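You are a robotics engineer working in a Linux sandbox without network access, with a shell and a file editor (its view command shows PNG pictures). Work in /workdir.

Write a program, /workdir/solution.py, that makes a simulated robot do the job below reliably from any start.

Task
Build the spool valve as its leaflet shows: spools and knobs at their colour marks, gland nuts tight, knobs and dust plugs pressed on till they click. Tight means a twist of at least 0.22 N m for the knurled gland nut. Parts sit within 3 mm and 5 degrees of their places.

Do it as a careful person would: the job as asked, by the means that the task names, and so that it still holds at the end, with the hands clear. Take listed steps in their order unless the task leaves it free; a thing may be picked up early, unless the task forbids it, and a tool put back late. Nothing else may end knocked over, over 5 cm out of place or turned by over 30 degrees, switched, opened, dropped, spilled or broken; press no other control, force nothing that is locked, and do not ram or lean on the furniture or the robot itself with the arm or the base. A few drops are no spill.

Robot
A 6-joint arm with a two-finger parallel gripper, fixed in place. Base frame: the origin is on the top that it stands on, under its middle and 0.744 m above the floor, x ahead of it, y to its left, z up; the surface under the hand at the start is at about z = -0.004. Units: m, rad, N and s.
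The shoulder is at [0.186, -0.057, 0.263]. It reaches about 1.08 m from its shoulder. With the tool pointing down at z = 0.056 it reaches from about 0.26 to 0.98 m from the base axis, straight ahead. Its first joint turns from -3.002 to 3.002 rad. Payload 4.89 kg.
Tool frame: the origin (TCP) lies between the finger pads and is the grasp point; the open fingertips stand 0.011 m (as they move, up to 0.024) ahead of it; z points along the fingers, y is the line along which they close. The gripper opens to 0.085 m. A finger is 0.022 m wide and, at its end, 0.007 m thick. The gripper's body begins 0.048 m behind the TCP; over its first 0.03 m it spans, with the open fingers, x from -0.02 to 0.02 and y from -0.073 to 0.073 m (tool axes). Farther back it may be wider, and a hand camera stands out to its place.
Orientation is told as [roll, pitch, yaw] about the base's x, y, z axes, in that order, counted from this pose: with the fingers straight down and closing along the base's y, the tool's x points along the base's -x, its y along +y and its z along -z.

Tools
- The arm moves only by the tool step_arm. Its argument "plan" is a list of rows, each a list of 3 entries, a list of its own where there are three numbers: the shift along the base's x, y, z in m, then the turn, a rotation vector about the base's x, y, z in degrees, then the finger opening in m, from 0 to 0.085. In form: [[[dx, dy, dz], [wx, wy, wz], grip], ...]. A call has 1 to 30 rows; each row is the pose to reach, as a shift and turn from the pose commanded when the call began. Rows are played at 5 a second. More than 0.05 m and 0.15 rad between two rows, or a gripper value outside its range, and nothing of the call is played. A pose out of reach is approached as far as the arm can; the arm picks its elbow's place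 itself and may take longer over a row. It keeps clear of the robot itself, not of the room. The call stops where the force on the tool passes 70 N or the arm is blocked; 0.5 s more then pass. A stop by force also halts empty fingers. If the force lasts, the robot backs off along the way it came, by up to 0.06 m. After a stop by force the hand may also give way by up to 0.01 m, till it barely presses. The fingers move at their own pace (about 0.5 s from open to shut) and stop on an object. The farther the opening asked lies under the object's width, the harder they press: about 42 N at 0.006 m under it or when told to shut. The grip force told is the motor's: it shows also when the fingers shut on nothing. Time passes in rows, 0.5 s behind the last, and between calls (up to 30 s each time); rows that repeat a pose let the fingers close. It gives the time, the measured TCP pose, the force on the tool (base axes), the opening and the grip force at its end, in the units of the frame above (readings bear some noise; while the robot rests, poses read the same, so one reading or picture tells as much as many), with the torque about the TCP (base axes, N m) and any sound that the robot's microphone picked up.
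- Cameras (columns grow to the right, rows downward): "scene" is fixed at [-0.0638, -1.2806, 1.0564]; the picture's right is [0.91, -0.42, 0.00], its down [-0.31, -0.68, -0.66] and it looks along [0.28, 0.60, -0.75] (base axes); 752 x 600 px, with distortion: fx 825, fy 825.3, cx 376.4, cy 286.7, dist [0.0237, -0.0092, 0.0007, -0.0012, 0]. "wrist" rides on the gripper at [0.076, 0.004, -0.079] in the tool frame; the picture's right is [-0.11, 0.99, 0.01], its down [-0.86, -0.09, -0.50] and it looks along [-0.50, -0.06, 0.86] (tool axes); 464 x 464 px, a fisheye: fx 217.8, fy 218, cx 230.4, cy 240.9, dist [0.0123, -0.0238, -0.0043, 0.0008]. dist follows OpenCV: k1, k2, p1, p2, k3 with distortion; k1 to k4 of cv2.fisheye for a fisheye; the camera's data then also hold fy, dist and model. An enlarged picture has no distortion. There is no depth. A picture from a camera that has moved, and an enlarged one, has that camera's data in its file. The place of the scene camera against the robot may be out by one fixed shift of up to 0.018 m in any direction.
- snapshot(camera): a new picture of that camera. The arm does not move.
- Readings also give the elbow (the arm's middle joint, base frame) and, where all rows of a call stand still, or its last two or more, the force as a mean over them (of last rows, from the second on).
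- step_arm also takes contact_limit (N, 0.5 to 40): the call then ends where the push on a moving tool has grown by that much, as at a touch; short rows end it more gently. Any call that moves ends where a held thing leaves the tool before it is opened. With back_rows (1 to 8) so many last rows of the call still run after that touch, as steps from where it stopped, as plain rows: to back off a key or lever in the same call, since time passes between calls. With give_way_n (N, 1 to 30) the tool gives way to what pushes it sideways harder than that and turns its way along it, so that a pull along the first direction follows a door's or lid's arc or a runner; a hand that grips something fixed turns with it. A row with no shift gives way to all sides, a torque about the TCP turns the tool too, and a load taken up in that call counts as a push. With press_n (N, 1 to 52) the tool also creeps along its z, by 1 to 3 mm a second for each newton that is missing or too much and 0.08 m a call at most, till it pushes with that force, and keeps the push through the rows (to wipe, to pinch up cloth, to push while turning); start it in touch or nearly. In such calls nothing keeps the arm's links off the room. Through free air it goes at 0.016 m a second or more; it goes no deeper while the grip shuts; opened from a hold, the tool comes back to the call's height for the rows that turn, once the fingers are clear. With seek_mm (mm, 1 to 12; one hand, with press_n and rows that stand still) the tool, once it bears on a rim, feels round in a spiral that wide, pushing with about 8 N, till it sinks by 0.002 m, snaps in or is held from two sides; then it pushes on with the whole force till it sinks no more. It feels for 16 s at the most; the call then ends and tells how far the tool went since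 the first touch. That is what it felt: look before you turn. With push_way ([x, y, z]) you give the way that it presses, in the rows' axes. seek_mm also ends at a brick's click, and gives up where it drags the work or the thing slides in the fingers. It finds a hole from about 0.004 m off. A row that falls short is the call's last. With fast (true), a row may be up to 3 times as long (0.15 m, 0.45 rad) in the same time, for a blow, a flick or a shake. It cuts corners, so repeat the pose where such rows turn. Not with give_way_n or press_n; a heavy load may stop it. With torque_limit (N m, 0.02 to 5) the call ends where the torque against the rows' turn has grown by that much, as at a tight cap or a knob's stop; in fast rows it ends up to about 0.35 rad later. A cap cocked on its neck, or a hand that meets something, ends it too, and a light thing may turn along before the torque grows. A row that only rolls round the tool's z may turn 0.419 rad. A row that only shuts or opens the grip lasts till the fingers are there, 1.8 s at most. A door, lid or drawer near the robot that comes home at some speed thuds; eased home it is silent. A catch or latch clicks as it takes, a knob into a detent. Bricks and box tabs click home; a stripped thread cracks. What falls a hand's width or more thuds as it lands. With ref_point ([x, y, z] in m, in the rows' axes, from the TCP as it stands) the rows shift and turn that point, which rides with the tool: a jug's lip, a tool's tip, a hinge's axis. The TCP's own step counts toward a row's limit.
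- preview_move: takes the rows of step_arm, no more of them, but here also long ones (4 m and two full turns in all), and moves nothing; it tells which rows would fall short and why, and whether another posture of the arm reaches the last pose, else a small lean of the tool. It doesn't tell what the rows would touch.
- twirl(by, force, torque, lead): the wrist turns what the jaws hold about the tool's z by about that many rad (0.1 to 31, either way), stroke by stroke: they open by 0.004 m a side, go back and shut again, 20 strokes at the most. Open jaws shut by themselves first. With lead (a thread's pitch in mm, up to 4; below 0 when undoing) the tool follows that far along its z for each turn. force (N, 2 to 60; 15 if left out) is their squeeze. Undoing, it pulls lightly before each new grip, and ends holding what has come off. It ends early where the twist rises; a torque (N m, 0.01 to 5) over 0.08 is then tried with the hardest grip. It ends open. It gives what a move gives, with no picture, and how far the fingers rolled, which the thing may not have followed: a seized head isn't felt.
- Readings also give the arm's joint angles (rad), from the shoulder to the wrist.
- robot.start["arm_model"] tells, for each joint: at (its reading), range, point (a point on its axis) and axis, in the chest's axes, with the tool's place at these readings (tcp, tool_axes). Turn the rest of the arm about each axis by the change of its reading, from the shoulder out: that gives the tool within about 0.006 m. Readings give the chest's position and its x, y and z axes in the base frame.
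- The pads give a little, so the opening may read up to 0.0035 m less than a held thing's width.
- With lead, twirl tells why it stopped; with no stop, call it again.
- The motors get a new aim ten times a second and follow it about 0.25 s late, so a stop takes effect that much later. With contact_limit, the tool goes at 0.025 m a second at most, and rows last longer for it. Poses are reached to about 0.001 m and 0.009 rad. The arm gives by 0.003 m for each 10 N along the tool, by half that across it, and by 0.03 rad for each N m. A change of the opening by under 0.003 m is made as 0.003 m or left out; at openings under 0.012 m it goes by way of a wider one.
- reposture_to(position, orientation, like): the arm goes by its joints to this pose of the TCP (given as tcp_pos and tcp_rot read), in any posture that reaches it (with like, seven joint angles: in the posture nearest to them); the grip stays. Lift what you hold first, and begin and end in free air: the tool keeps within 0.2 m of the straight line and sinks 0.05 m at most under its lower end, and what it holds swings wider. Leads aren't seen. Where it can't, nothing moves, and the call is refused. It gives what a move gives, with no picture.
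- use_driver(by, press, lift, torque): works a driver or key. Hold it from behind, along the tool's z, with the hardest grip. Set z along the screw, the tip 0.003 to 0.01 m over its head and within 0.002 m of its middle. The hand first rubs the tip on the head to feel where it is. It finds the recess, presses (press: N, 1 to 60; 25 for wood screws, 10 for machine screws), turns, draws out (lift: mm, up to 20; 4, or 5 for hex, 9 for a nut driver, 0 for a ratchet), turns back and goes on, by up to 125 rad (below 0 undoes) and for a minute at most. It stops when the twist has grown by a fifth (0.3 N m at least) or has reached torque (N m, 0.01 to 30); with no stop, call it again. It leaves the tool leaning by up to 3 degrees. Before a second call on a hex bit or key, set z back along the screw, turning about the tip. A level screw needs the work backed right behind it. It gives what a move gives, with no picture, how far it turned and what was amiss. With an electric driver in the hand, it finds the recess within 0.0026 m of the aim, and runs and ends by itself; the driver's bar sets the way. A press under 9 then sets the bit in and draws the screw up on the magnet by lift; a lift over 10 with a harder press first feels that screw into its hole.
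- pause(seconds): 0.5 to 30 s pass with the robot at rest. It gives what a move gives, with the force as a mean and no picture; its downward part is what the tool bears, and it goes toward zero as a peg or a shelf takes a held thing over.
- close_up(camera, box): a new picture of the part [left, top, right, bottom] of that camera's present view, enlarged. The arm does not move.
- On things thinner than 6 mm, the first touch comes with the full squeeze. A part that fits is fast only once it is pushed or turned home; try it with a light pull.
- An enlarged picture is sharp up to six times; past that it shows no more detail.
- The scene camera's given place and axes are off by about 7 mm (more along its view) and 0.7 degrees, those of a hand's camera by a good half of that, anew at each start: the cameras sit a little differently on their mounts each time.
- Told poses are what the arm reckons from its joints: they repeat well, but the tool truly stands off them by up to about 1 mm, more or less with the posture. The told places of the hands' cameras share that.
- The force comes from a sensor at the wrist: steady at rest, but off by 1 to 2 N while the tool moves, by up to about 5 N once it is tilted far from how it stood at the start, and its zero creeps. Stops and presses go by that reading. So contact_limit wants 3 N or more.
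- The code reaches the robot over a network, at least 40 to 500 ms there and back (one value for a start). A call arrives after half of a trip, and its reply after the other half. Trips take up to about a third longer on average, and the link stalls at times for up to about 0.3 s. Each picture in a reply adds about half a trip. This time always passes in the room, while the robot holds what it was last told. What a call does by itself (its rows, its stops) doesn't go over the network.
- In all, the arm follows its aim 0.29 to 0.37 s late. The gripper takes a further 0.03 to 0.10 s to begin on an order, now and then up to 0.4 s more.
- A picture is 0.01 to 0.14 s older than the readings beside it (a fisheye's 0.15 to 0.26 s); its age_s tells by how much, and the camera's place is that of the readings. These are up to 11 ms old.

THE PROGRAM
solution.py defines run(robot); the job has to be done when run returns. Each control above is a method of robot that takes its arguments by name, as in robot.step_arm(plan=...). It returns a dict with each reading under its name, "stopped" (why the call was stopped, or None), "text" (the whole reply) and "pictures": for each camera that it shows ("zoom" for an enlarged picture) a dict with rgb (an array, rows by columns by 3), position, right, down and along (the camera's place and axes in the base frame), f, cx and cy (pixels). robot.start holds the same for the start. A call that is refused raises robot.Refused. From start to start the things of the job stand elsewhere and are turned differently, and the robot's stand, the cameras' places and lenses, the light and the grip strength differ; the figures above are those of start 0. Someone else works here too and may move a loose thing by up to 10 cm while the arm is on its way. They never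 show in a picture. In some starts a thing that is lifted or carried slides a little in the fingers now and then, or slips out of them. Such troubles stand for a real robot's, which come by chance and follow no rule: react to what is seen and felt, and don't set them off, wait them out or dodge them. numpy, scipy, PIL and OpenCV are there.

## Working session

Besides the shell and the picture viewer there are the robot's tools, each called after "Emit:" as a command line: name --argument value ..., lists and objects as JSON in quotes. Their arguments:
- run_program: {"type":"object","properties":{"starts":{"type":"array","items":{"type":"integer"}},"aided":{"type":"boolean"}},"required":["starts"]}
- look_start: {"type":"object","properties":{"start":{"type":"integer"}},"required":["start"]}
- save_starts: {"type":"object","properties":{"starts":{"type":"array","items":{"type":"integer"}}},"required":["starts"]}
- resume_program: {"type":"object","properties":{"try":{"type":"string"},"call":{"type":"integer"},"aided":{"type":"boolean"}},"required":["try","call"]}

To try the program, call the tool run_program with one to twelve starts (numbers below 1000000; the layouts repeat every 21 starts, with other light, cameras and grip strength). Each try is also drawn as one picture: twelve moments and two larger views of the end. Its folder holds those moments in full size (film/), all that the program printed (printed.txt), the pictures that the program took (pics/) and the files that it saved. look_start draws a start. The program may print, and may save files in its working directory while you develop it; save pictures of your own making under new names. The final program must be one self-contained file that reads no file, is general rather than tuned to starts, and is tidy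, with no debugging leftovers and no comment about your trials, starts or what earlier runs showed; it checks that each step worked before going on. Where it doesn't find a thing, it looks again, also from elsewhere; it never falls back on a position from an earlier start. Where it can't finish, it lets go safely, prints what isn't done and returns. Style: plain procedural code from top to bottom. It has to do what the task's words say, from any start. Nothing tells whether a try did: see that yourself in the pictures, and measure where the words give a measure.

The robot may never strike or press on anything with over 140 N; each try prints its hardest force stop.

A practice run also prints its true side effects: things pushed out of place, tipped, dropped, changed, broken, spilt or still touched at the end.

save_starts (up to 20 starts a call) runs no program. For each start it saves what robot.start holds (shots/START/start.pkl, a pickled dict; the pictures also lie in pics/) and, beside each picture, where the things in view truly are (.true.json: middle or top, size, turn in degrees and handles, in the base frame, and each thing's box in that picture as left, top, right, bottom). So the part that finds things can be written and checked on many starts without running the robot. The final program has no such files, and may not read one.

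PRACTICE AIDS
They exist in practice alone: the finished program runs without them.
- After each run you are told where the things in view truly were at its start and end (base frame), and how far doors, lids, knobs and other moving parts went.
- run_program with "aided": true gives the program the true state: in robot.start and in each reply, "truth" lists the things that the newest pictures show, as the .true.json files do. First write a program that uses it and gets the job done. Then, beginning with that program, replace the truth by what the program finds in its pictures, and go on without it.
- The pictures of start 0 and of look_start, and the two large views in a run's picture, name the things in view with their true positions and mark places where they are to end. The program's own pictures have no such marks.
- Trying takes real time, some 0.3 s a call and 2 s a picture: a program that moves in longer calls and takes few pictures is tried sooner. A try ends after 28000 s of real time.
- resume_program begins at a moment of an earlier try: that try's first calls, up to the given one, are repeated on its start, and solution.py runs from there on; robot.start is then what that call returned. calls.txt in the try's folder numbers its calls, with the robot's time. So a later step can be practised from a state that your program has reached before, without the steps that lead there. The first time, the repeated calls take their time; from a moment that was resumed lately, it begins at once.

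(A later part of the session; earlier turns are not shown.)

```bash
cd /workdir && cat src/30_arm.py src/40_look.py
```

```text
# ---------------------------------------------------------------- the arm

def tool_axes(heading, tilt=0.0):
    """Tool axes with the camera towards heading; a positive tilt raises the camera's side."""
    return turn(UP * (heading + np.pi)) @ TOOL_DOWN @ turn([0, tilt, 0])


def tool_pose(job):
    axes = Rotation.from_euler("xyz", job["now"]["tcp_rot"]).as_matrix() @ TOOL_DOWN
    return np.array(job["now"]["tcp_pos"]), axes


def tip_reach(gap):
    """How far the fingertips stand ahead of the TCP at an opening."""
    return np.sqrt(0.0575 ** 2 - (gap / 2 - 0.0057) ** 2) - 0.0332


def posture(job, pose):
    """The wrist's roll and the middles of the wrist's three housings, and whether the arm reaches the pose."""
    position, axes = pose
    wrist = position - TOOL_LENGTH * axes[:, 2]
    out = max(apart(wrist, job["shoulder"]), WRIST_OFFSET)
    sideways = level(bearing(wrist - job["shoulder"]) + np.arccos(WRIST_OFFSET / out))
    link = unit(np.cross(axes[:, 2], sideways))
    housings = np.array([wrist, wrist - WRIST_LINK * link, wrist - WRIST_LINK * link - WRIST_OFFSET * sideways])
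    roll = np.arctan2(link @ axes[:, 1], -link @ axes[:, 0])
    span = np.linalg.norm(housings[2] - job["shoulder"])
    reached = ARM_SPAN[0] < span < ARM_SPAN[1] and out > 0.2 and abs(sideways @ axes[:, 2]) < 0.85
    return roll, housings, reached and abs(roll) < ROLL_RANGE


def reaches(job, pose):
    return posture(job, pose)[2]


def take_reply(job, reply):
    job["now"] = reply
    job["heard"] += [line for line in reply["text"].splitlines() if line.startswith("heard")]
    return reply


def play(job, poses, grip=None, **options):
    """Runs the tool through the poses; tells why it stopped early, or None."""
    job["grip"] = job["grip"] if grip is None else float(np.clip(grip, 0, 0.085))
    size = 30 if options else 20
    for first in range(0, len(poses), size):
        chunk = poses[first:first + size]
        position, axes = job["aim"]
        plan = [[(p - position).tolist(), np.degrees(turn_between(axes, a)).tolist(), job["grip"]] for p, a in chunk]
        stopped = take_reply(job, job["robot"].step_arm(plan=plan, **options))["stopped"]
        # Rows count from the commanded pose, which is not told: it is tracked, and drawn to the readings.
        (position, axes), (now, now_axes) = chunk[-1], tool_pose(job)
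        if stopped or np.linalg.norm(now - position) > 0.002:
            job["aim"] = (now, now_axes)
        else:
            job["aim"] = (position + 0.3 * (now - position), turn(0.3 * turn_between(axes, now_axes)) @ axes)
        if stopped:
            return stopped
    return None


def line(job, start, end, step=0.04):
    """Poses from start to end, round the robot's own foot; the wrist rolls the way that its range allows."""
    leans = [Rotation.align_vectors(axes[:, 2], -UP)[0].as_rotvec() for _, axes in (start, end)]
    first, last = (bearing(turn(-lean) @ axes[:, 0]) for lean, (_, axes) in zip(leans, (start, end)))
    swing = wrapped(bearing(end[0] - job["shoulder"]) - bearing(start[0] - job["shoulder"]))
    rough = swing + posture(job, start)[0] - posture(job, end)[0]
    spin = rough + wrapped(last - first - rough)
    angle = abs(spin) + np.linalg.norm(leans[1] - leans[0])
    count = int(max(1, np.ceil(np.linalg.norm(end[0] - start[0]) / step), np.ceil(angle / 0.13)))
    least, poses = min(apart(start[0], job["shoulder"]), apart(end[0], job["shoulder"]), 0.27), []
    for k in np.arange(1, count + 1) / count:
        position = start[0] + (end[0] - start[0]) * k
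        position += level(bearing(position - job["shoulder"])) * max(0.0, least - apart(position, job["shoulder"]))
        poses.append((position, turn(leans[0] + (leans[1] - leans[0]) * k) @ tool_axes(first + spin * k)))
    return poses


def move(job, position, axes=None, step=0.03, rest=0, grip=None):
    end = (position, job["aim"][1] if axes is None else axes)
    return play(job, line(job, job["aim"], end, step) + [end] * rest, grip)


def set_grip(job, opening):
    play(job, [job["aim"]] * 3, opening)


def feel_down(job, z, limit=6.0, step=0.003):
    """Lowers the TCP to z, but stops at a touch; tells whether there was one."""
    end = (at_height(job["aim"][0], z), job["aim"][1])
    return bool(play(job, line(job, job["aim"], end, step), contact_limit=limit))


def rise(job, by, grip=None):
    move(job, job["aim"][0] + UP * by, step=0.015, grip=grip)


# ---------------------------------------------------------------- keeping clear

def new_box(middle, axes, half):
    return {"middle": np.array(middle, float), "axes": axes, "half": np.array(half, float)}


def skin(thing):
    """Points on the surface of a part or a box."""
    if "half" in thing:
        grid = np.stack(np.meshgrid(*(np.linspace(-1, 1, int(h / 0.003) + 2) for h in thing["half"])), -1)
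        return thing["middle"] + (grid[np.abs(grid).max(-1) > 0.999] * thing["half"]) @ thing["axes"].T
    section = section_of(thing)
    heights = np.linspace(-0.499, 0.499, int(thing["length"] / 0.006) + 2) * thing["length"]
    spans = list(zip(section, np.roll(section, -1, 0)))
    radii = [max(max(a[0], b[0]) for a, b in spans if a[1] <= z <= b[1]) for z in heights]
    ring = np.array([level(angle) for angle in np.linspace(0, 2 * np.pi, 20, endpoint=False)])
    points = np.concatenate([r * ring + z * UP for r, z in zip(radii, heights)])
    return thing["middle"] + points @ axes_round(thing["axis"]).T


def surroundings(job, but=None, clutter=True):
    """Points on all that is known to stand on the bench."""
    things = [thing for thing in job["loose"] + job["fitted"] + job["boxes"] + job["rack"] if thing is not but]
    return np.concatenate([job["own"], *map(skin, things)] + [job["clutter"]] * clutter)


def hand_boxes(gap):
    """One half of the hand as boxes in tool axes: their lower and upper corners."""
    tip, pad = tip_reach(gap), gap / 2
    return np.array([
        [(-0.011, pad, tip - 0.038), (0.011, pad + 0.008, tip)],
        [(-0.008, pad, tip - 0.04), (0.008, pad + 0.015, tip - 0.016)],
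        [(-0.02, pad, tip - 0.05), (0.02, pad + 0.02, tip - 0.036)],
        [(-0.014, pad, tip - 0.06), (0.014, pad + 0.034, tip - 0.041)],
        [(-0.02, pad, tip - 0.078), (0.02, pad / 2 + 0.053, tip - 0.058)],
        [(-0.02, 0, -0.095), (0.02, pad / 4 + 0.064, -0.048)],
        [(-0.065, 0, -0.13), (0.0, 0.022, -0.077)],
        [(0.0, 0, -0.125), (0.08, 0.012, -0.088)],
        [(0.062, 0, -0.115), (0.106, 0.024, -0.07)]])


def hand_at(pose, gap, margin):
    """Both halves of the hand as boxes at a pose, from the fingertips back."""
    position, axes = pose
    return [new_box(position + axes @ ((low + high) / 2 * [1, side, 1]), axes, (high - low) / 2 + margin)
            for low, high in hand_boxes(gap) for side in (-1, 1)]


def clearance(job, pose, gap, points):
    """The least room that the hand and the wrist have at a pose."""
    position, axes = pose
    local = (points - position) @ axes
    local[:, 1] = np.abs(local[:, 1])
    local = local[(local[:, 0] ** 2 + local[:, 1] ** 2 < 0.15 ** 2) & (local[:, 2] < 0.08)]
    boxes, housings = hand_boxes(gap), posture(job, pose)[1]
    rooms = [0.05, housings[:, 2].min() - 0.07 - job["table"]]
    for low, high in boxes[2:]:
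        corners = np.array(list(itertools.product((low[0], high[0]), (-high[1], high[1]), (low[2], high[2]))))
        rooms.append(position[2] + (corners @ axes[2]).min() - job["table"])
    if len(local):
        beyond = np.maximum(boxes[:, None, 0] - local, local - boxes[:, None, 1])
        rooms.append((np.linalg.norm(np.maximum(beyond, 0), axis=2) + np.minimum(beyond.max(2), 0)).min())
        rooms.append(np.maximum(np.hypot(local[:, 0], local[:, 1]) - 0.043, local[:, 2] + 0.072).min())
    high = points[points[:, 2] > housings[:, 2].min() - 0.12]
    if len(high):
        rooms.append(np.linalg.norm(high - housings[:, None], axis=2).min() - 0.075)
    return float(min(rooms))


def raised(job, pose, gap, points, room=0.015):
    """A pose lifted till the hand has room."""
    position, axes = pose
    while position[2] < job["table"] + 0.4 and clearance(job, (position, axes), gap, points) < room:
        position = position + 0.005 * UP
    return position, axes


def travel(job, position, axes, grip=None, rest=2):
    """Goes up, over all that is in the way, and down to a pose."""
    points, start = surroundings(job), job["aim"]
    gap = max(job["now"]["finger_gap"], grip or 0)
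    held = job["held"]
    hang = max(0.025, np.linalg.norm(held["middle"]) + held["length"] / 2 + 0.005) if held else 0.025
    sweep = hang if min(-start[1][2, 2], -axes[2, 2]) < 0.95 else 0.02
    height = max(min(start[0][2], position[2]), job["table"] + 0.065 + hang)
    for pose in line(job, start, (position, axes), 0.02)[::2] + [(position, axes)]:
        under = points[np.linalg.norm(points[:, :2] - pose[0][:2], axis=1) < 0.02 + sweep, 2]
        height = max(height, under.max(initial=-1) + hang + 0.012)
        height = raised(job, (at_height(pose[0], height), pose[1]), gap, points)[0][2]
    corners = [start, (at_height(start[0], max(height, start[0][2])), start[1]),
               (at_height(position, max(height, position[2])), axes), (position, axes)]
    poses = [pose for a, b in zip(corners, corners[1:]) for pose in line(job, a, b, 0.03 if held else 0.04)]
    return play(job, poses + [(position, axes)] * rest, grip)


# ---------------------------------------------------------------- looking

def camera_over(job, point, heading):
    """The pose, within reach, that brings the wrist camera nearest to a point."""
    inward = unit(at_height(job["shoulder"] - point, 0))
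    inward *= 1 if apart(point, job["shoulder"]) > 0.5 else -1
    for shift, swing in itertools.product(np.arange(0, 0.8, 0.02), (0, 0.4, -0.4)):
        axes = tool_axes(heading + swing)
        position = point + shift * inward - axes @ job["mount"][0]
        if reaches(job, (position, axes)):
            return position, axes
    raise Trouble("no pose to look from is within reach")


def close_picture(job, point, radius):
    """An enlarged wrist picture of what lies within radius of a point."""
    position, axes = tool_pose(job)
    ray = ((point - position) @ axes - job["mount"][0]) @ job["mount"][1]
    size = np.array(job["lens"]["rgb"].shape[1::-1])
    middle = np.clip(fisheye_pixels(job["lens"], ray), 0.1 * size, 0.9 * size)
    half = max(30, job["lens"]["f"] * np.arctan(radius / np.linalg.norm(ray)))
    box = np.r_[np.maximum(middle - half, 0), np.minimum(middle + half, size)]
    return job["robot"].close_up(camera="wrist", box=[int(edge) for edge in box])["pictures"]["zoom"]


def close_view(job, point, radius):
    """The same as a view; it also holds the tool's pose and the fingers that may hide things."""
    picture = close_picture(job, point, radius)
    told, view = as_view(picture), prepare(as_view(picture, job["error"]))
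    axes = told["axes"] @ job["mount"][1].T
    position = told["eye"] - axes @ job["mount"][0]
    view["tool"] = (position, axes)
    view["screens"] = hand_at(view["tool"], job["now"]["finger_gap"], 0.0005)[:6]
    return view


def straighten(job, picture, across, focal=260):
    """A fisheye picture redrawn as seen straight down, its rows along across; the hand is left out."""
    lens = as_view(picture, job["error"])
    down = unit(np.cross(-UP, across))
    view = {"picture": picture, "eye": lens["eye"], "f": focal, "centre": np.full(2, 1.4 * focal),
            "axes": np.stack([across, down, np.cross(across, down)], 1)}
    rays = rays_of(view, np.indices([int(2.8 * focal)] * 2).T) @ lens["axes"]
    pixels = fisheye_pixels(picture, rays)
    size = np.array(picture["rgb"].shape[1::-1])
    view["rgb"] = sample(picture["rgb"], pixels)
    free = cv2.circle(np.zeros(size[::-1], np.uint8), size // 2, int(0.48 * size.min()), 1, -1)
    for box in hand_at((np.zeros(3), np.eye(3)), picture["gap"], 0.002)[:12]:
        rim = fisheye_pixels(picture, (skin(box) - job["mount"][0]) @ job["mount"][1] - job["error"][:3])
        cv2.fillConvexPoly(free, cv2.convexHull(np.int32(rim)), 0)
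    view["usable"] = sample(free, pixels)
    return view


def wide_view(job):
    picture = job["robot"].snapshot(camera="wrist")["pictures"]["wrist"]
    return prepare(straighten(job, dict(picture, gap=job["now"]["finger_gap"]), level(0)))


def tint(rgb):
    """Hue in degrees and saturation of colours."""
    rgb = np.asarray(rgb, np.float32)
    hsv = cv2.cvtColor(rgb.reshape(1, -1, 3), cv2.COLOR_RGB2HSV).reshape(rgb.shape)
    return hsv[..., 0], hsv[..., 1]


def hue_gap(a, b):
    return np.abs((a - b + 180) % 360 - 180)


def name_colours(hues):
    """The three colour names in the order that suits three hues best, and the worst mismatch."""
    order = min(itertools.permutations(HUES), key=lambda names: sum(hue_gap(HUES[n], h) ** 2 for n, h in zip(names, hues)))
    return order, max(hue_gap(HUES[n], h) for n, h in zip(order, hues))
```

```bash
cd /workdir && cat src/60_find.py
```

```text
# ---------------------------------------------------------------- finding the parts

def blanked(view, things):
    """A view in which the places of the given things count as unseen."""
    usable = view["usable"].copy()
    for thing in things:
        rim = np.clip(project(view, skin(thing)), -5000, 5000)
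        cv2.fillConvexPoly(usable, cv2.convexHull(np.int32(rim)), 0)
    return dict(view, usable=usable, edges=view["edges"] * usable[..., None])


def scan(views, model, spots, screens=()):
    """The share of a part's outline that lies on edges, with its middle at each of the spots."""
    found, length = np.zeros(len(spots)), np.zeros(len(spots))
    tiles = np.unique(np.floor(spots[:, :2] / 0.05) @ [1, 1000], return_inverse=True)[1]
    for tile in np.split(np.argsort(tiles), np.cumsum(np.bincount(tiles))[:-1]):
        centre = spots[tile].mean(0)
        for view in views:
            if len(views) < 3 or apart(centre, view["eye"]) < view["eye"][2] - centre[2]:
                on_edges, in_view = match(view, dict(model, middle=centre), spots[tile] - centre, screens)
                found[tile] += on_edges
                length[tile] += in_view
    return found / (length + 0.06)


def paint_of(job, views, part):
    """A part's colour as seen: that of its upper surface, or of the band if it is a spool."""
    points = skin(part)
    along = (points - foot_of(part)) @ part["axis"] / part["scale"]
    points += 0.3 * (foot_of(part) + np.outer(along * part["scale"], part["axis"]) - points)
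    if part["kind"] == "spool":
        points = points[np.abs(along - 0.079) < 0.004]
    else:
        points = points[points[:, 2] > points[:, 2].max() - 0.003]
    colours = [np.zeros((1, 3))]
    for view in views:
        if apart(part["middle"], view["eye"]) < 1.5 * (view["eye"][2] - part["middle"][2]):
            pixels = project(view, points)
            colours.append(sample(view["shades"], pixels)[sample(view["usable"], pixels) > 0])
    return np.median(np.concatenate(colours), 0) / job["white"]


def looks_right(job, views, part):
    """Whether the colour seen at a part's place suits its kind."""
    paint = paint_of(job, views, part)
    hue, saturation = tint(paint)
    middle, spread, least, most = PAINTS[part["colour"] or part["kind"]]
    if part["kind"] == "spool":
        least = 0.12
    if lies(part) and part["kind"] in ("sleeve", "bush"):
        middle, spread, least, most = middle + spread, 2 * spread, least / 2, 1.0
    return paint.max() > 12 and hue_gap(hue, middle) <= spread and least <= saturation <= most


def rest_axes(kind, fallen):
    """The ways a part may point: upright, or after a fall on its side or upside down."""
    if not fallen:
        return [UP]
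    count = 72 if kind == "spool" else 24
    lying = [level(angle) for angle in np.linspace(0, 2 * np.pi, count, endpoint=False)]
    return lying[:count // 2] if kind in SYMMETRIC else lying + [-UP] * (kind != "spool")


def rack_screen(job, part):
    """What hides the foot of a spool that stands in its rack."""
    if part["kind"] != "spool" or part["axis"][2] < 0.7:
        return []
    return [new_box(at_height(part["middle"], job["table"]), np.eye(3), [2, 2, RACK_HEIGHT * job["scale"]])]


def candidates(job, views, kind, colours, grid, floor, axes):
    """Parts of a kind that the views seem to show over a grid of places, each with its score."""
    models, scores = [], []
    for axis in axes:
        model = new_part(kind, job["scale"], grid[0, 0], axis)
        screens = rack_screen(job, model)
        model["middle"][2] = floor + depth_under(model) + RACK_FLOOR * job["scale"] * len(screens)
        spots = np.dstack([grid[..., :2], np.full(grid.shape[:2], model["middle"][2])])
        scores.append(scan(views, model, spots.reshape(-1, 3), screens).reshape(grid.shape[:2]))
        models.append(model)
    best, which = np.max(scores, 0), np.argmax(scores, 0)
    peaks = np.argwhere((best == maximum_filter(best, 9)) & (best > 0.6 * USUAL_SCORE[kind]))
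    found = []
    for cell in sorted(map(tuple, peaks), key=lambda cell: -best[cell])[:60]:
        model = models[which[cell]]
        part = dict(model, middle=at_height(grid[cell], model["middle"][2]), score=best[cell] / USUAL_SCORE[kind])
        found += [dict(part, colour=c) for c in colours if looks_right(job, views, dict(part, colour=c))]
    return found


def overlaps(part, other):
    return inside(dict(other, axes=axes_round(other["axis"]),
                       half=np.array([other["radius"], other["radius"], other["length"] / 2]) + 0.004),
                  np.linspace(foot_of(part), top_of(part), 9)).any()


def missing(job):
    """Kind and colour of each part that is neither fitted nor known to lie about."""
    wanted = [(seat["kind"], seat["colour"]) for seat in job["seats"]]
    for part in job["loose"] + job["fitted"]:
        if (part["kind"], part["colour"]) in wanted:
            wanted.remove((part["kind"], part["colour"]))
    return wanted


def search(job, views, grid, floor, fallen):
    """Adds the missing parts that the views show to the loose ones."""
    found = []
    for kind in ORDER:
        colours = {colour for name, colour in missing(job) if name == kind}
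        if colours:
            found += candidates(job, views, kind, colours, grid, floor, rest_axes(kind, fallen))
    for part in found:
        part["score"] -= 0.2 * sum(overlaps(part, other) for other in job["doubted"] if other["kind"] == part["kind"])
    for part in sorted(found, key=lambda part: -part["score"]):
        taken = any(overlaps(part, other) or overlaps(other, part) for other in job["loose"] + job["fitted"])
        if part["score"] > 0.6 and not taken and (part["kind"], part["colour"]) in missing(job):
            job["loose"].append(part)
            dbg("FOUND", part)
        elif not taken:
            dbg("  spare", part)


def stereo_points(job, first, second):
    """Points that stand above the bench, from two wide views taken side by side."""
    base = second["eye"] - first["eye"]
    left, right = (straighten(job, view["picture"], unit(base), 170) for view in (first, second))
    span = left["f"] * np.linalg.norm(base)
    least, count = int(span / (left["eye"][2] - job["table"] + 0.03)), 128
    pair = []
    for view in (left, right):
        dimmed = np.log(np.float32(view["rgb"]) + 25)
        detail = np.uint8(np.clip(128 + 150 * (dimmed - cv2.GaussianBlur(dimmed, (0, 0), 6)), 0, 255))
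        pair.append(cv2.copyMakeBorder(detail, 0, 0, least + count, 0, cv2.BORDER_CONSTANT))
    matcher = cv2.StereoSGBM_create(least, count, 5, P1=600, P2=2400, disp12MaxDiff=1, uniquenessRatio=15,
                                    speckleWindowSize=60, speckleRange=1)
    shifts = matcher.compute(*pair)[:, least + count:] / 16
    edges = prepare(left)["edges"]
    strength = np.linalg.norm(edges, axis=2)
    rows, columns = np.nonzero((shifts > least) & (strength > 0.7) & (edges[..., 0] > -0.9 * strength))
    pixels, shifts = np.stack([columns, rows], 1), shifts[rows, columns]
    points = left["eye"] + rays_of(left, pixels) * (span / shifts)[:, None]
    seen = (columns > shifts) & (right["usable"][rows, np.maximum(columns - shifts, 0).astype(int)] > 0)
    return points[seen & (points[:, 2] > job["table"] + 0.018)]


def map_clutter(job, views):
    """Points on the other things on the bench; each is seen by two pairs of views."""
    pairs = [(a, b) for a, b in itertools.combinations(views, 2) if 0.05 < apart(a["eye"], b["eye"]) < 0.21]
    cells = [np.unique(np.round(stereo_points(job, *pair) / 0.004), axis=0) for pair in pairs]
    cells, counts = np.unique(np.concatenate(cells), axis=0, return_counts=True)
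    points = cells[counts > 1] * 0.004
    for thing in job["loose"] + job["fitted"] + job["boxes"]:
        points = points[cKDTree(skin(thing)[:, :2]).query(points[:, :2])[0] > 0.012]
        points = points[np.linalg.norm(points[:, :2] - thing["middle"][:2], axis=1) > thing.get("radius", 0)]
    job["clutter"] = points


def place_rack(job):
    """Puts the rack among the obstacles, under the three spools that stand in it."""
    spools = np.array([part["middle"] for part in job["loose"] if rack_screen(job, part)])
    if len(spools) == 3:
        first, last = max(itertools.combinations(spools, 2), key=lambda pair: apart(*pair))
        job["rack"] = [new_box(at_height(spools.mean(0), job["table"]), turn(UP * bearing(last - first)),
                               [0.75 * apart(first, last), 0.02, RACK_HEIGHT * job["scale"]])]
        job["rack"] *= apart(first, last) < 0.13


def bench_grid(job, centre, along, across):
    u, v = np.meshgrid(np.arange(-along, along, 0.002), np.arange(-across, across, 0.002))
    return centre + np.dstack([u, v]) @ job["axes"][:, :2].T


def views_from(job, places, height):
    """Wide views with the camera over each of the places, or as near as is safe."""
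    views, points = [], surroundings(job)
    for place in places:
        behind = (place - job["origin"]) @ job["axes"][:, 1]
        place = at_height(place - job["axes"][:, 1] * max(0.0, behind - 0.085), job["table"] + height)
        travel(job, *raised(job, camera_over(job, place, job["front"]), 0, points), grip=0, rest=3)
        views.append(wide_view(job))
    return views


def search_all_ways(job, views, grid):
    """Looks for missing parts on the bench and on the body, standing first and then fallen."""
    beside = [blanked(view, job["boxes"][:1]) for view in views]
    search(job, beside, grid, job["table"], False)
    if missing(job):
        search(job, [blanked(view, job["loose"]) for view in beside], grid, job["table"], True)
    for fallen in (False, True):
        if missing(job):
            top = bench_grid(job, job["boxes"][0]["middle"], *job["boxes"][0]["half"][:2])
            search(job, [blanked(view, job["fitted"]) for view in views], top, job["origin"][2], fallen)


def survey(job, widen=0.0):
    """Looks over the whole bench and lists the loose parts and the clutter anew."""
    row = np.arange(-0.32 - widen, 0.41 + widen, 0.08)
    places = [on_body(job, u, -0.11 - widen, 0) for u in row] + [on_body(job, u, 0.085, 0) for u in row[::-1]]
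    views = views_from(job, places, 0.27)
    job["loose"] = []
    search_all_ways(job, views, bench_grid(job, on_body(job, 0.04, 0, 0), 0.5 + widen, 0.26 + widen))
    place_rack(job)
    map_clutter(job, views)
    job["places"] += [part["middle"] for part in job["loose"] if part["kind"] != "spool"]


def look_round(job, point):
    """Looks again at the bench near a point, where something has moved or fallen."""
    shifts = ((-0.06, -0.06), (0.06, -0.06), (0.06, 0.05), (-0.06, 0.05))
    views = views_from(job, [point + job["axes"][:, :2] @ shift for shift in shifts], 0.25)
    job["loose"] = [part for part in job["loose"] if apart(part["middle"], point) > 0.14]
    search_all_ways(job, views, bench_grid(job, point, 0.18, 0.18))
    place_rack(job)


def coarse(view):
    """A close view at a third of its size, in which edges are found from farther off."""
    return prepare({**view, "rgb": cv2.resize(view["rgb"], None, fx=1 / 3, fy=1 / 3, interpolation=cv2.INTER_AREA),
                    "usable": cv2.resize(view["usable"], None, fx=1 / 3, fy=1 / 3),
                    "f": view["f"] / 3, "centre": (view["centre"] + 0.5) / 3 - 0.5})


def best_place(view, models, shifts, screens=()):
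    """The model and the shift of it that suit a close view best."""
    small = coarse(view)
    scores = np.array([found / (length + 0.03) for found, length in
                       (match(small, model, shifts, screens, 0.002) for model in models)])
    which, shift = np.unravel_index(scores.argmax(), scores.shape)
    return dict(models[which], middle=models[which]["middle"] + shifts[shift], score=scores.max())


def lattice(first, second, reach):
    """Shifts in two directions, a millimetre apart."""
    steps = np.arange(-reach, reach + 0.0005, 0.001)
    return np.array(list(itertools.product(steps, steps))) @ [first, second]


def locate(job, part):
    """A loose part's exact place from a close view; None if it is not there."""
    view = close_view(job, part["middle"], part["length"] / 2 + 0.032)
    screens, flat = job["boxes"][:1] + rack_screen(job, part), np.eye(3)[:2]
    lying = lies(part)
    models = [dict(part, axis=turn(UP * swing) @ part["axis"]) for swing in np.arange(-3 * lying, 3 * lying + 1) * 0.05]
    seen = best_place(view, models, lattice(*flat, 0.012), screens)
    seen = refine([view], seen, flat, [UP] * lying, screens)
    dbg("LOCATE", seen, "moved", (seen["middle"] - part["middle"]) * 1000, tint(paint_of(job, [view], seen)))
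    return seen if seen["fit"] > 0.45 and looks_right(job, [view], seen) else None
```

```bash
cd /workdir && cat src/70_pick.py src/80_fit.py src/90_run.py
```

```text
# ---------------------------------------------------------------- taking a part

def width_of(part):
    return HOLDS[part["kind"]][2] * part["scale"] / 1000


def in_tool(part, pose):
    position, axes = pose
    return dict(part, middle=(part["middle"] - position) @ axes, axis=part["axis"] @ axes)


def in_base(part, pose):
    position, axes = pose
    return dict(part, middle=position + axes @ part["middle"], axis=axes @ part["axis"])


def finger_depth(axes, gap):
    """How far the fingers' lowest corner lies under the TCP."""
    return -axes[2, 2] * tip_reach(gap) + 0.011 * abs(axes[2, 0])


def grasp_pose(part, heading, tilt):
    height, past, width = np.array(HOLDS[part["kind"]]) * part["scale"] / 1000
    axes = tool_axes(heading, tilt)
    aside = 0.007 * np.clip(-3 * axes[2, 0], -1, 1) * (part["axis"][2] > 0.7)
    position = foot_of(part) + height * part["axis"] - axes @ [aside, 0, tip_reach(width) - past]
    lowest = part["middle"][2] - depth_under(part) + 0.002 + finger_depth(axes, width)
    return at_height(position, max(position[2], lowest)), axes


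def sees(job, pose, part):
    """Whether neither the body nor the rack hides a part from the wrist camera at a pose."""
    points = skin(part)
    points = points[points[:, 2] > points[:, 2].max() - 0.012][::3]
    return in_sight(points, pose[0] + pose[1] @ job["mount"][0], job["boxes"][:1] + job["rack"]).mean() > 0.9


def grasps(job, part, but):
    """The ways to take a part as (merit, heading, tilt, opening), the best first."""
    known = surroundings(job, but, False)
    known, clutter = (p[np.linalg.norm(p[:, :2] - part["middle"][:2], axis=1) < 0.3] for p in (known, job["clutter"]))
    headings = job["front"] + np.radians(np.arange(0, 360, 10))
    if lies(part):
        headings = bearing(part["axis"]) + np.array([0, np.pi])
    ways = []
    for tilt in np.radians([0, 10, -10, 20, -20, 30, -30, 40, -40, 50, 58]):
        for heading, spare in itertools.product(headings, (0.016, 0.007)):
            pose, opening = grasp_pose(part, heading, tilt), width_of(part) + spare
            above = (pose[0] + 0.06 * UP, pose[1])
            if not reaches(job, pose) or not reaches(job, (pose[0] + 0.12 * UP, pose[1])):
                continue
            path = [pose, (pose[0] + 0.03 * UP, pose[1])][:1 + (tilt != 0)]
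            room = min(clearance(job, step, opening, known) for step in path)
            if room > 0:
                merit = (600 * min(room, 0.006) + 100 * min(room, 0.015) + 60 * spare - 5 * abs(tilt)
                         + 300 * np.clip(clearance(job, pose, opening, clutter), -0.002, 0.012)
                         - 0.4 * abs(wrapped(heading - job["front"])) + 0.6 * sees(job, above, part))
                ways.append((merit, heading, tilt, opening))
        if part["axis"][2] > 0.7 and ways and max(ways)[0] > 8.5 - 5 * abs(tilt):
            break
    return sorted(ways, reverse=True)


def setting_pose(held, heading, foot, slope=np.pi / 2):
    """The tool's pose that puts a held part's foot at a point, its axis rising by slope."""
    lean = np.arctan2(held["axis"][0], -held["axis"][2])
    tilt = min((wrapped(lean + side * (np.pi / 2 - slope)) for side in (-1, 1)), key=abs)
    axes = tool_axes(heading, tilt)
    return foot - axes @ foot_of(held), axes


def release_pose(held, heading, seat):
    """The tool's lowest pose over a seat: the part is home, or the fingers are just over the mouth."""
    position, axes = setting_pose(held, heading, seat["home"])
    lowest = seat["mouth"][2] + 0.0015 + finger_depth(axes, width_of(held))
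    return at_height(position, max(position[2], lowest)), axes


def seat_heading(job, held, seat):
    """The heading with which a held part is best brought to its seat; None if there is no room."""
    points = surroundings(job)
    points = points[np.linalg.norm(points[:, :2] - seat["home"][:2], axis=1) > 0.022]
    ways = []
    for swing in np.radians(np.arange(-180, 180, 15)):
        pose = release_pose(held, job["front"] + swing, seat)
        steepest = 0.8 if held["kind"] in ("sleeve", "spool") else 0.55
        if reaches(job, pose) and -pose[1][2, 2] > np.cos(steepest):
            room = clearance(job, pose, width_of(held) + 0.01, points[points[:, 2] > seat["mouth"][2] + 0.002])
            if room > 0.002 and clearance(job, pose, width_of(held) + 0.01, points) > 0.0005:
                ways.append((min(room, 0.008) - 0.002 * abs(swing), job["front"] + swing))
    return max(ways)[1] if ways else None


def resting_pose(job, held, heading, place, slope):
    """The tool's pose that sets a held part down on the bench, its axis rising by slope."""
    position, axes = setting_pose(held, heading, place, slope)
    part = in_base(held, (position, axes))
    position = position + at_height(place, job["table"] + depth_under(part)) - part["middle"]
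    return at_height(position, max(position[2], job["table"] + 0.001 + finger_depth(axes, width_of(held)))), axes


def distinct_holds(part, ways):
    """For each angle at which a part can sit in the fingers, the best way and the part in tool axes."""
    holds = {}
    for way in ways:
        held = in_tool(part, grasp_pose(part, *way[1:3]))
        holds.setdefault(tuple(np.round(held["axis"], 1)), (way, held))
    return list(holds.values())


def direct_way(job, part, seat):
    """The best way to take a part such that it can go straight to its seat; or None."""
    holds = distinct_holds(part, grasps(job, part, part))
    return next((way for way, held in holds if seat_heading(job, held, seat) is not None), None)


def staged_way(job, part):
    """A way to take a part and to set it down at a free place, as near to upright as can be; or None."""
    points, holds = surroundings(job, part), distinct_holds(part, grasps(job, part, part))
    places = np.array(job["places"])
    space = np.minimum(cKDTree(points[:, :2]).query(places[:, :2])[0], 0.1)
    merits = space - 0.1 * np.abs(np.linalg.norm((places - job["shoulder"])[:, :2], axis=1) - 0.55)
    slopes = [np.pi / 2] * (part["kind"] != "spool") + [0.0] + [-np.pi / 2] * bool(part["axis"][2] < -0.7)
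    for slope, place in itertools.product(slopes, places[np.argsort(-merits)[:5]]):
        near, plans = points[np.linalg.norm(points[:, :2] - place[:2], axis=1) < 0.4], []
        for (way, held), heading in itertools.product(holds, np.radians(np.arange(0, 360, 20))):
            pose = resting_pose(job, held, heading, place, slope)
            if -pose[1][2, 2] > 0.5 and reaches(job, pose) and reaches(job, (pose[0] + 0.12 * UP, pose[1])):
                room = clearance(job, pose, way[3], near)
                if room > 0.004:
                    staged = in_base(held, pose)
                    fall = staged["middle"][2] - depth_under(staged) - job["table"]
                    merit = way[0] + 200 * min(room, 0.015) - 500 * fall - 8 * np.arccos(min(1, -pose[1][2, 2]))
                    plans.append((merit, way, heading, staged))
        for _, way, heading, staged in sorted(plans, key=lambda plan: -plan[0])[:24]:
            if slope or any(-held["axis"][2] > (0.75 if part["kind"] == "spool" else 0.6) and next_way[0] > 2
                            for next_way, held in distinct_holds(staged, grasps(job, staged, part))):
                return way, (heading, place, slope)
    return None


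def approach(job, part, way):
    """Hovers over a part and updates its place; tells whether it was seen there."""
    _, heading, tilt, opening = way
    (position, axes), points = grasp_pose(part, heading, tilt), surroundings(job, part)
    top = max(job["table"] + 0.06, part["middle"][2] + depth_under(part) + 0.012)
    hover = at_height(position, top + finger_depth(axes, opening))
    for back in (0, 0.025, 0.05, 0.075, 0.1):
        pose = raised(job, (hover - back * level(heading), axes), opening, points, 0.008 if back else 0.001)
        if sees(job, pose, part):
            break
    travel(job, *pose, grip=opening, rest=4)
    seen = locate(job, part)
    if not seen:
        return False
    heading += wrapped(bearing(seen["axis"]) - bearing(part["axis"])) if lies(part) else 0
    part.update(seen)
    job["grasp"] = position, axes = grasp_pose(part, heading, tilt)
    (travel if back else move)(job, at_height(position, hover[2] - 0.004), axes, rest=1)
    return True


def holding(job, part):
    return abs(job["now"]["finger_gap"] - width_of(part)) < 0.003


def let_go(job, part, lift):
    job["held"] = None
    set_grip(job, max(width_of(part), job["now"]["finger_gap"]) + 0.009)
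    rise(job, lift)


def take(job, part):
    """Lowers the open fingers round a part and grips it; tells whether it is held."""
    height = job["aim"][0][2]
    touched = feel_down(job, job["grasp"][0][2], 5, 0.005)
    if touched and tool_pose(job)[0][2] > job["grasp"][0][2] + 0.002:
        rise(job, height - job["aim"][0][2])
        return False
    set_grip(job, 0)
    if not holding(job, part):
        let_go(job, part, height - job["aim"][0][2])
        return False
    job["loose"] = [other for other in job["loose"] if other is not part]
    job["held"] = in_tool(part, tool_pose(job))
    dbg("HELD", job["held"])
    job["held"]["middle"][1] = 0.0
    job["held"]["axis"] = unit(job["held"]["axis"] * [1, 0, 1])
    return True


def check_hold(job):
    """Sees how the part now sits between the fingers; tells whether it is still there."""
    if not holding(job, job["held"]):
        return False
    part = in_base(job["held"], tool_pose(job))
    view = close_view(job, part["middle"], part["length"] / 2 + 0.026)
    part, (x, y, z) = in_base(job["held"], view["tool"]), view["tool"][1].T
    same = refine([view], part, [x, y])
    models = [dict(part, axis=turn(y * angle) @ part["axis"]) for angle in np.arange(-8, 9) * 0.04]
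    slid = refine([view], best_place(view, models, lattice(x, z, 0.012)), [x, y, z], [y])
    free = refine([view], same, [x, y, z], [y])
    a, b, c = (in_tool(p, view["tool"]) for p in (same, free, slid))
    dbg("HOLD", part["kind"], *[((p["middle"] - job["held"]["middle"]) * 1000).round(2) for p in (a, b, c)], "lean",
        np.degrees([b["axis"][0], c["axis"][0]]).round(1), "fit", a["fit"], b["fit"], c["fit"])
    best = max(free, slid, key=lambda seen: seen["fit"])
    best = best if best["fit"] > same["fit"] + 0.08 else same
    if best["fit"] > 0.4:
        job["held"] = in_tool(best, view["tool"])
    return True


def set_down(job, heading, place, slope):
    """Puts the held part on the bench; tells whether it was still there to put."""
    position, axes = resting_pose(job, job["held"], heading, place, slope)
    if travel(job, position + 0.02 * UP, axes, rest=4) or not check_hold(job):
        return False
    position, axes = resting_pose(job, job["held"], heading, place, slope)
    move(job, position + 0.012 * UP, axes)
    feel_down(job, position[2] - 0.0005, 4, 0.002)
    part = in_base(job["held"], (position, axes))
    job["loose"].append(dict(part, middle=at_height(part["middle"], job["table"] + depth_under(part))))
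    let_go(job, part, 0.05)
    return True


# ---------------------------------------------------------------- fitting a part

def list_seats(job):
    """All places that take a part, in the leaflet's order."""
    for kind in ORDER:
        for hole, colour in zip(job["ports" if kind == "plug" else "necks"], job["colours"]):
            entry, inside_at, home = (top_of(hole) + UP * depth * job["scale"] / 1000 for depth in DEPTHS[kind])
            name = f"{kind} in port {'PT'[job['colours'].index(colour)]}" if kind == "plug" else f"{kind} at {colour}"
            job["seats"].append({"kind": kind, "colour": colour if kind in ("spool", "knob") else None, "name": name,
                                 "mouth": top_of(hole), "entry": entry, "inside": inside_at, "home": home, "surveys": 0})


def part_at(job, seat):
    part = new_part(seat["kind"], job["scale"], seat["home"], colour=seat["colour"])
    return dict(part, middle=top_of(part))


def height_over_home(job, seat, swing):
    """Looks at a seat; tells how far its part stands over home, or None if none is seen there."""
    part, axes = part_at(job, seat), tool_axes(job["front"] + swing)
    place = seat["mouth"] + 0.065 * UP
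    travel(job, *raised(job, (place, axes), 0.05, np.concatenate([surroundings(job), skin(part)])), grip=0.05, rest=4)
    view = close_view(job, at_height(part["middle"], max(top_of(part)[2] - 0.01, seat["mouth"][2])), 0.042)
    bore = new_part("bore", job["scale"], seat["mouth"] - UP * NECK_RISE * job["scale"])
    screens = [other for other in job["fitted"] if apart(other["middle"], seat["home"]) < 0.01]
    screens.append(job["boxes"][0] if seat["kind"] == "plug" else dict(bore, middle=foot_of(bore)))
    lifts = np.arange(-0.002, seat["entry"][2] - seat["home"][2] + 0.003, 0.001)
    models = [dict(part, middle=part["middle"] + UP * lift) for lift in lifts]
    seen = refine([view], best_place(view, models, np.zeros((1, 3)), screens), [UP, job["axes"][:, 0]], (), screens)
    dbg("SEATED", seat["name"], ((seen["middle"] - part["middle"]) @ job["axes"] * 1000).round(2), seen["fit"], seen["score"],
        tint(paint_of(job, [view], seen)), looks_right(job, [view], seen))
    return seen["middle"][2] - part["middle"][2] if seen["fit"] > 0.4 and looks_right(job, [view], seen) else None


def foot_height(job):
    return foot_of(in_base(job["held"], tool_pose(job)))[2]


def insert(job, seat, heading):
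    """Lowers the held part into or onto its seat, with small shifts if it catches; tells whether it is still held."""
    nudges = [np.zeros(3)] * 2 + [reach * level(2.4 * k) for k, reach in enumerate(np.linspace(0.0007, 0.002, 10))]
    for nudge in nudges:
        if not check_hold(job):
            return False
        move(job, *setting_pose(job["held"], heading, seat["entry"] + nudge + 0.004 * UP), rest=1)
        lowest = release_pose(job["held"], heading, seat)[0][2]
        feel_down(job, lowest, 9, 0.002 if seat["kind"] in PRESSED else 0.003)
        dbg("INSERT", seat["name"], "foot over inside/home", (foot_height(job) - seat["inside"][2]) * 1000, (foot_height(job) - seat["home"][2]) * 1000,
            "off", ((foot_of(in_base(job["held"], tool_pose(job))) - seat["home"]) @ job["axes"] * 1000)[:2].round(2), job["now"]["ft_force"])
        if not holding(job, job["held"]):
            return False
        if foot_height(job) < seat["inside"][2]:
            return True
        move(job, *setting_pose(job["held"], heading, seat["entry"] + 0.012 * UP), rest=4)
    raise Trouble(f"the {seat['name']} does not go in")


def clicked(job):
    return any("snap" in sound or "click" in sound for sound in job["heard"])


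def push_down(job, seat, height, force):
    """Presses with the fingertips on a part that stands at a height over home."""
    gap = 0.014 if seat["kind"] in ("bush", "seal") else 0.0
    end = top_of(part_at(job, seat)) + UP * tip_reach(gap)
    end[2] = max(end[2], seat["mouth"][2] + tip_reach(gap))
    move(job, at_height(end, max(job["aim"][0][2], end[2] + height + 0.008)), tool_axes(job["front"]))
    set_grip(job, gap)
    feel_down(job, end[2] - 0.002, 5)
    if force > 40:
        play(job, [job["aim"]] * 12, press_n=force)
        rise(job, 0.025)
    else:
        feel_down(job, end[2] - 0.002 - force * 0.00035, force, 0.001)
    rise(job, 0.02 + seat["entry"][2] - seat["home"][2])


def tighten(job, seat, height):
    """Screws a nut down from a height over home; tells whether the twist asked for was reached."""
    nut = part_at(job, seat)
    position, axes = grasp_pose(dict(nut, middle=nut["middle"] + UP * height), job["front"], 0)
    move(job, position, axes, step=0.015, rest=1, grip=width_of(nut) + 0.009)
    reply = take_reply(job, job["robot"].twirl(by=31, force=15, torque=NUT_TORQUE, lead=NUT_PITCH))
    job["aim"], job["grip"] = tool_pose(job), min(reply["finger_gap"], 0.085)
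    rise(job, 0.045)
    return "torque asked" in (reply["stopped"] or "")


def finish(job, seat):
    """Brings an inserted part home and checks it by sight, and by click or twist; tells whether it is there."""
    kind, height = seat["kind"], foot_height(job) - seat["home"][2]
    if kind in PRESSED and not clicked(job):
        feel_down(job, job["aim"][0][2] - height - 0.011, 26, 0.001)
    let_go(job, job["held"], 0.04)
    fast = tighten(job, seat, height) if kind == "nut" else clicked(job) or kind not in PRESSED
    for force in (36, 52, 52, None):
        seen = height_over_home(job, seat, 0)
        seen = height_over_home(job, seat, 0.6) if seen is None else seen
        if seen is None:
            look_round(job, seat["home"])
            if (kind, seat["colour"]) not in missing(job):
                return False
        height = seen or 0.0
        if fast and height < 0.0025:
            return True
        if force is None:
            raise Trouble(f"the {seat['name']} does not go home")
        dbg("HELP", seat["name"], height, fast)
        if kind == "nut":
            fast = tighten(job, seat, height)
        else:
            push_down(job, seat, height, force if kind in PRESSED else force / 2)
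            fast = fast or clicked(job)


def recover(job, point):
    """After a mishap with a part: keeps it if it is still held, or else looks for it near a point."""
    dbg("TROUBLE", job["now"]["stopped"], job["now"]["finger_gap"], job["heard"])
    if job["held"] and holding(job, job["held"]):
        return
    if job["held"]:
        job["held"] = None
        take_reply(job, job["robot"].pause(seconds=3))
    look_round(job, point)
    dbg("TRUTH", [(t["name"], t["centre"], t["tilt"]) for t in _TRUTH if t["tilt"] > 5])


def fetch(job, seat):
    """Takes a part for a seat, or makes one step towards that: a search, or setting it down better."""
    parts = [part for part in job["loose"] if (part["kind"], part["colour"]) == (seat["kind"], seat["colour"])]
    if not parts:
        if seat["surveys"] == 3:
            raise Trouble(f"the {seat['name']} was not found")
        survey(job, 0.06 * seat["surveys"])
        seat["surveys"] += 1
        return
    plans = [(way, None, part) for part in parts if (way := direct_way(job, part, seat))]
    plans = plans or [(*staged, part) for part in parts if (staged := staged_way(job, part))]
    if not plans:
        raise Trouble(f"there is no room to take the {seat['name']}")
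    way, stage, part = max(plans, key=lambda plan: plan[0])
    dbg("TAKE", seat["name"], part, way[0], np.degrees([wrapped(way[1] - job["front"]), way[2]]), way[3], stage)
    if not approach(job, part, way):
        job["doubted"].append(part)
        recover(job, part["middle"])
    elif not take(job, part):
        recover(job, part["middle"])
    elif stage and not set_down(job, *stage):
        recover(job, tool_pose(job)[0])


def fit_part(job, seat):
    """Fetches and fits one part, starting over after each mishap."""
    for _ in range(14):
        if not job["held"]:
            fetch(job, seat)
        if not job["held"]:
            continue
        heading = seat_heading(job, job["held"], seat)
        if heading is None:
            raise Trouble(f"the {seat['name']} sits askew in the fingers")
        job["heard"] = []
        stopped = travel(job, *setting_pose(job["held"], heading, seat["entry"] + 0.012 * UP), rest=4)
        if stopped or not insert(job, seat, heading):
            recover(job, tool_pose(job)[0])
        elif finish(job, seat):
            job["fitted"].append(part_at(job, seat))
            return
    raise Trouble(f"the {seat['name']} could not be fitted")


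# ---------------------------------------------------------------- the job

def new_job(robot):
    job = {"robot": robot, "now": robot.start, "lens": robot.start["pictures"]["wrist"], "grip": 0.085, "held": None,
           "error": np.zeros(6), "table": 0.0, "clutter": np.zeros((0, 3))}
    job.update({name: [] for name in ("heard", "loose", "fitted", "doubted", "boxes", "rack", "necks", "ports",
                                      "seats", "places")})
    job["aim"] = position, axes = tool_pose(job)
    wrist = as_view(job["lens"])
    job["mount"] = ((wrist["eye"] - position) @ axes, axes.T @ wrist["axes"])
    job["shoulder"] = np.add(robot.start["chest position"], robot.start["arm_model"]["point"][0])
    column = [job["shoulder"] + 0.08 * level(k / 3) + z * UP for k in range(19) for z in np.arange(-0.2, 0.1, 0.02)]
    job["own"] = np.concatenate([skin(new_box(np.zeros(3), np.eye(3), BASE_BLOCK)), column])
    job["own"] = job["own"][job["own"][:, 2] > -0.01]
    return job


def run(robot):
    job = new_job(robot)
    _JOB.append(job)
    try:
        measure_body(job)
        dbg("CAL", job["error"], job["origin"], job["scale"], job["table"])
        measure_seats(job)
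        list_seats(job)
        survey(job)
        for seat in job["seats"]:
            fit_part(job, seat)
    except Trouble as trouble:
        print(trouble)
    rise(job, 0.1)
```

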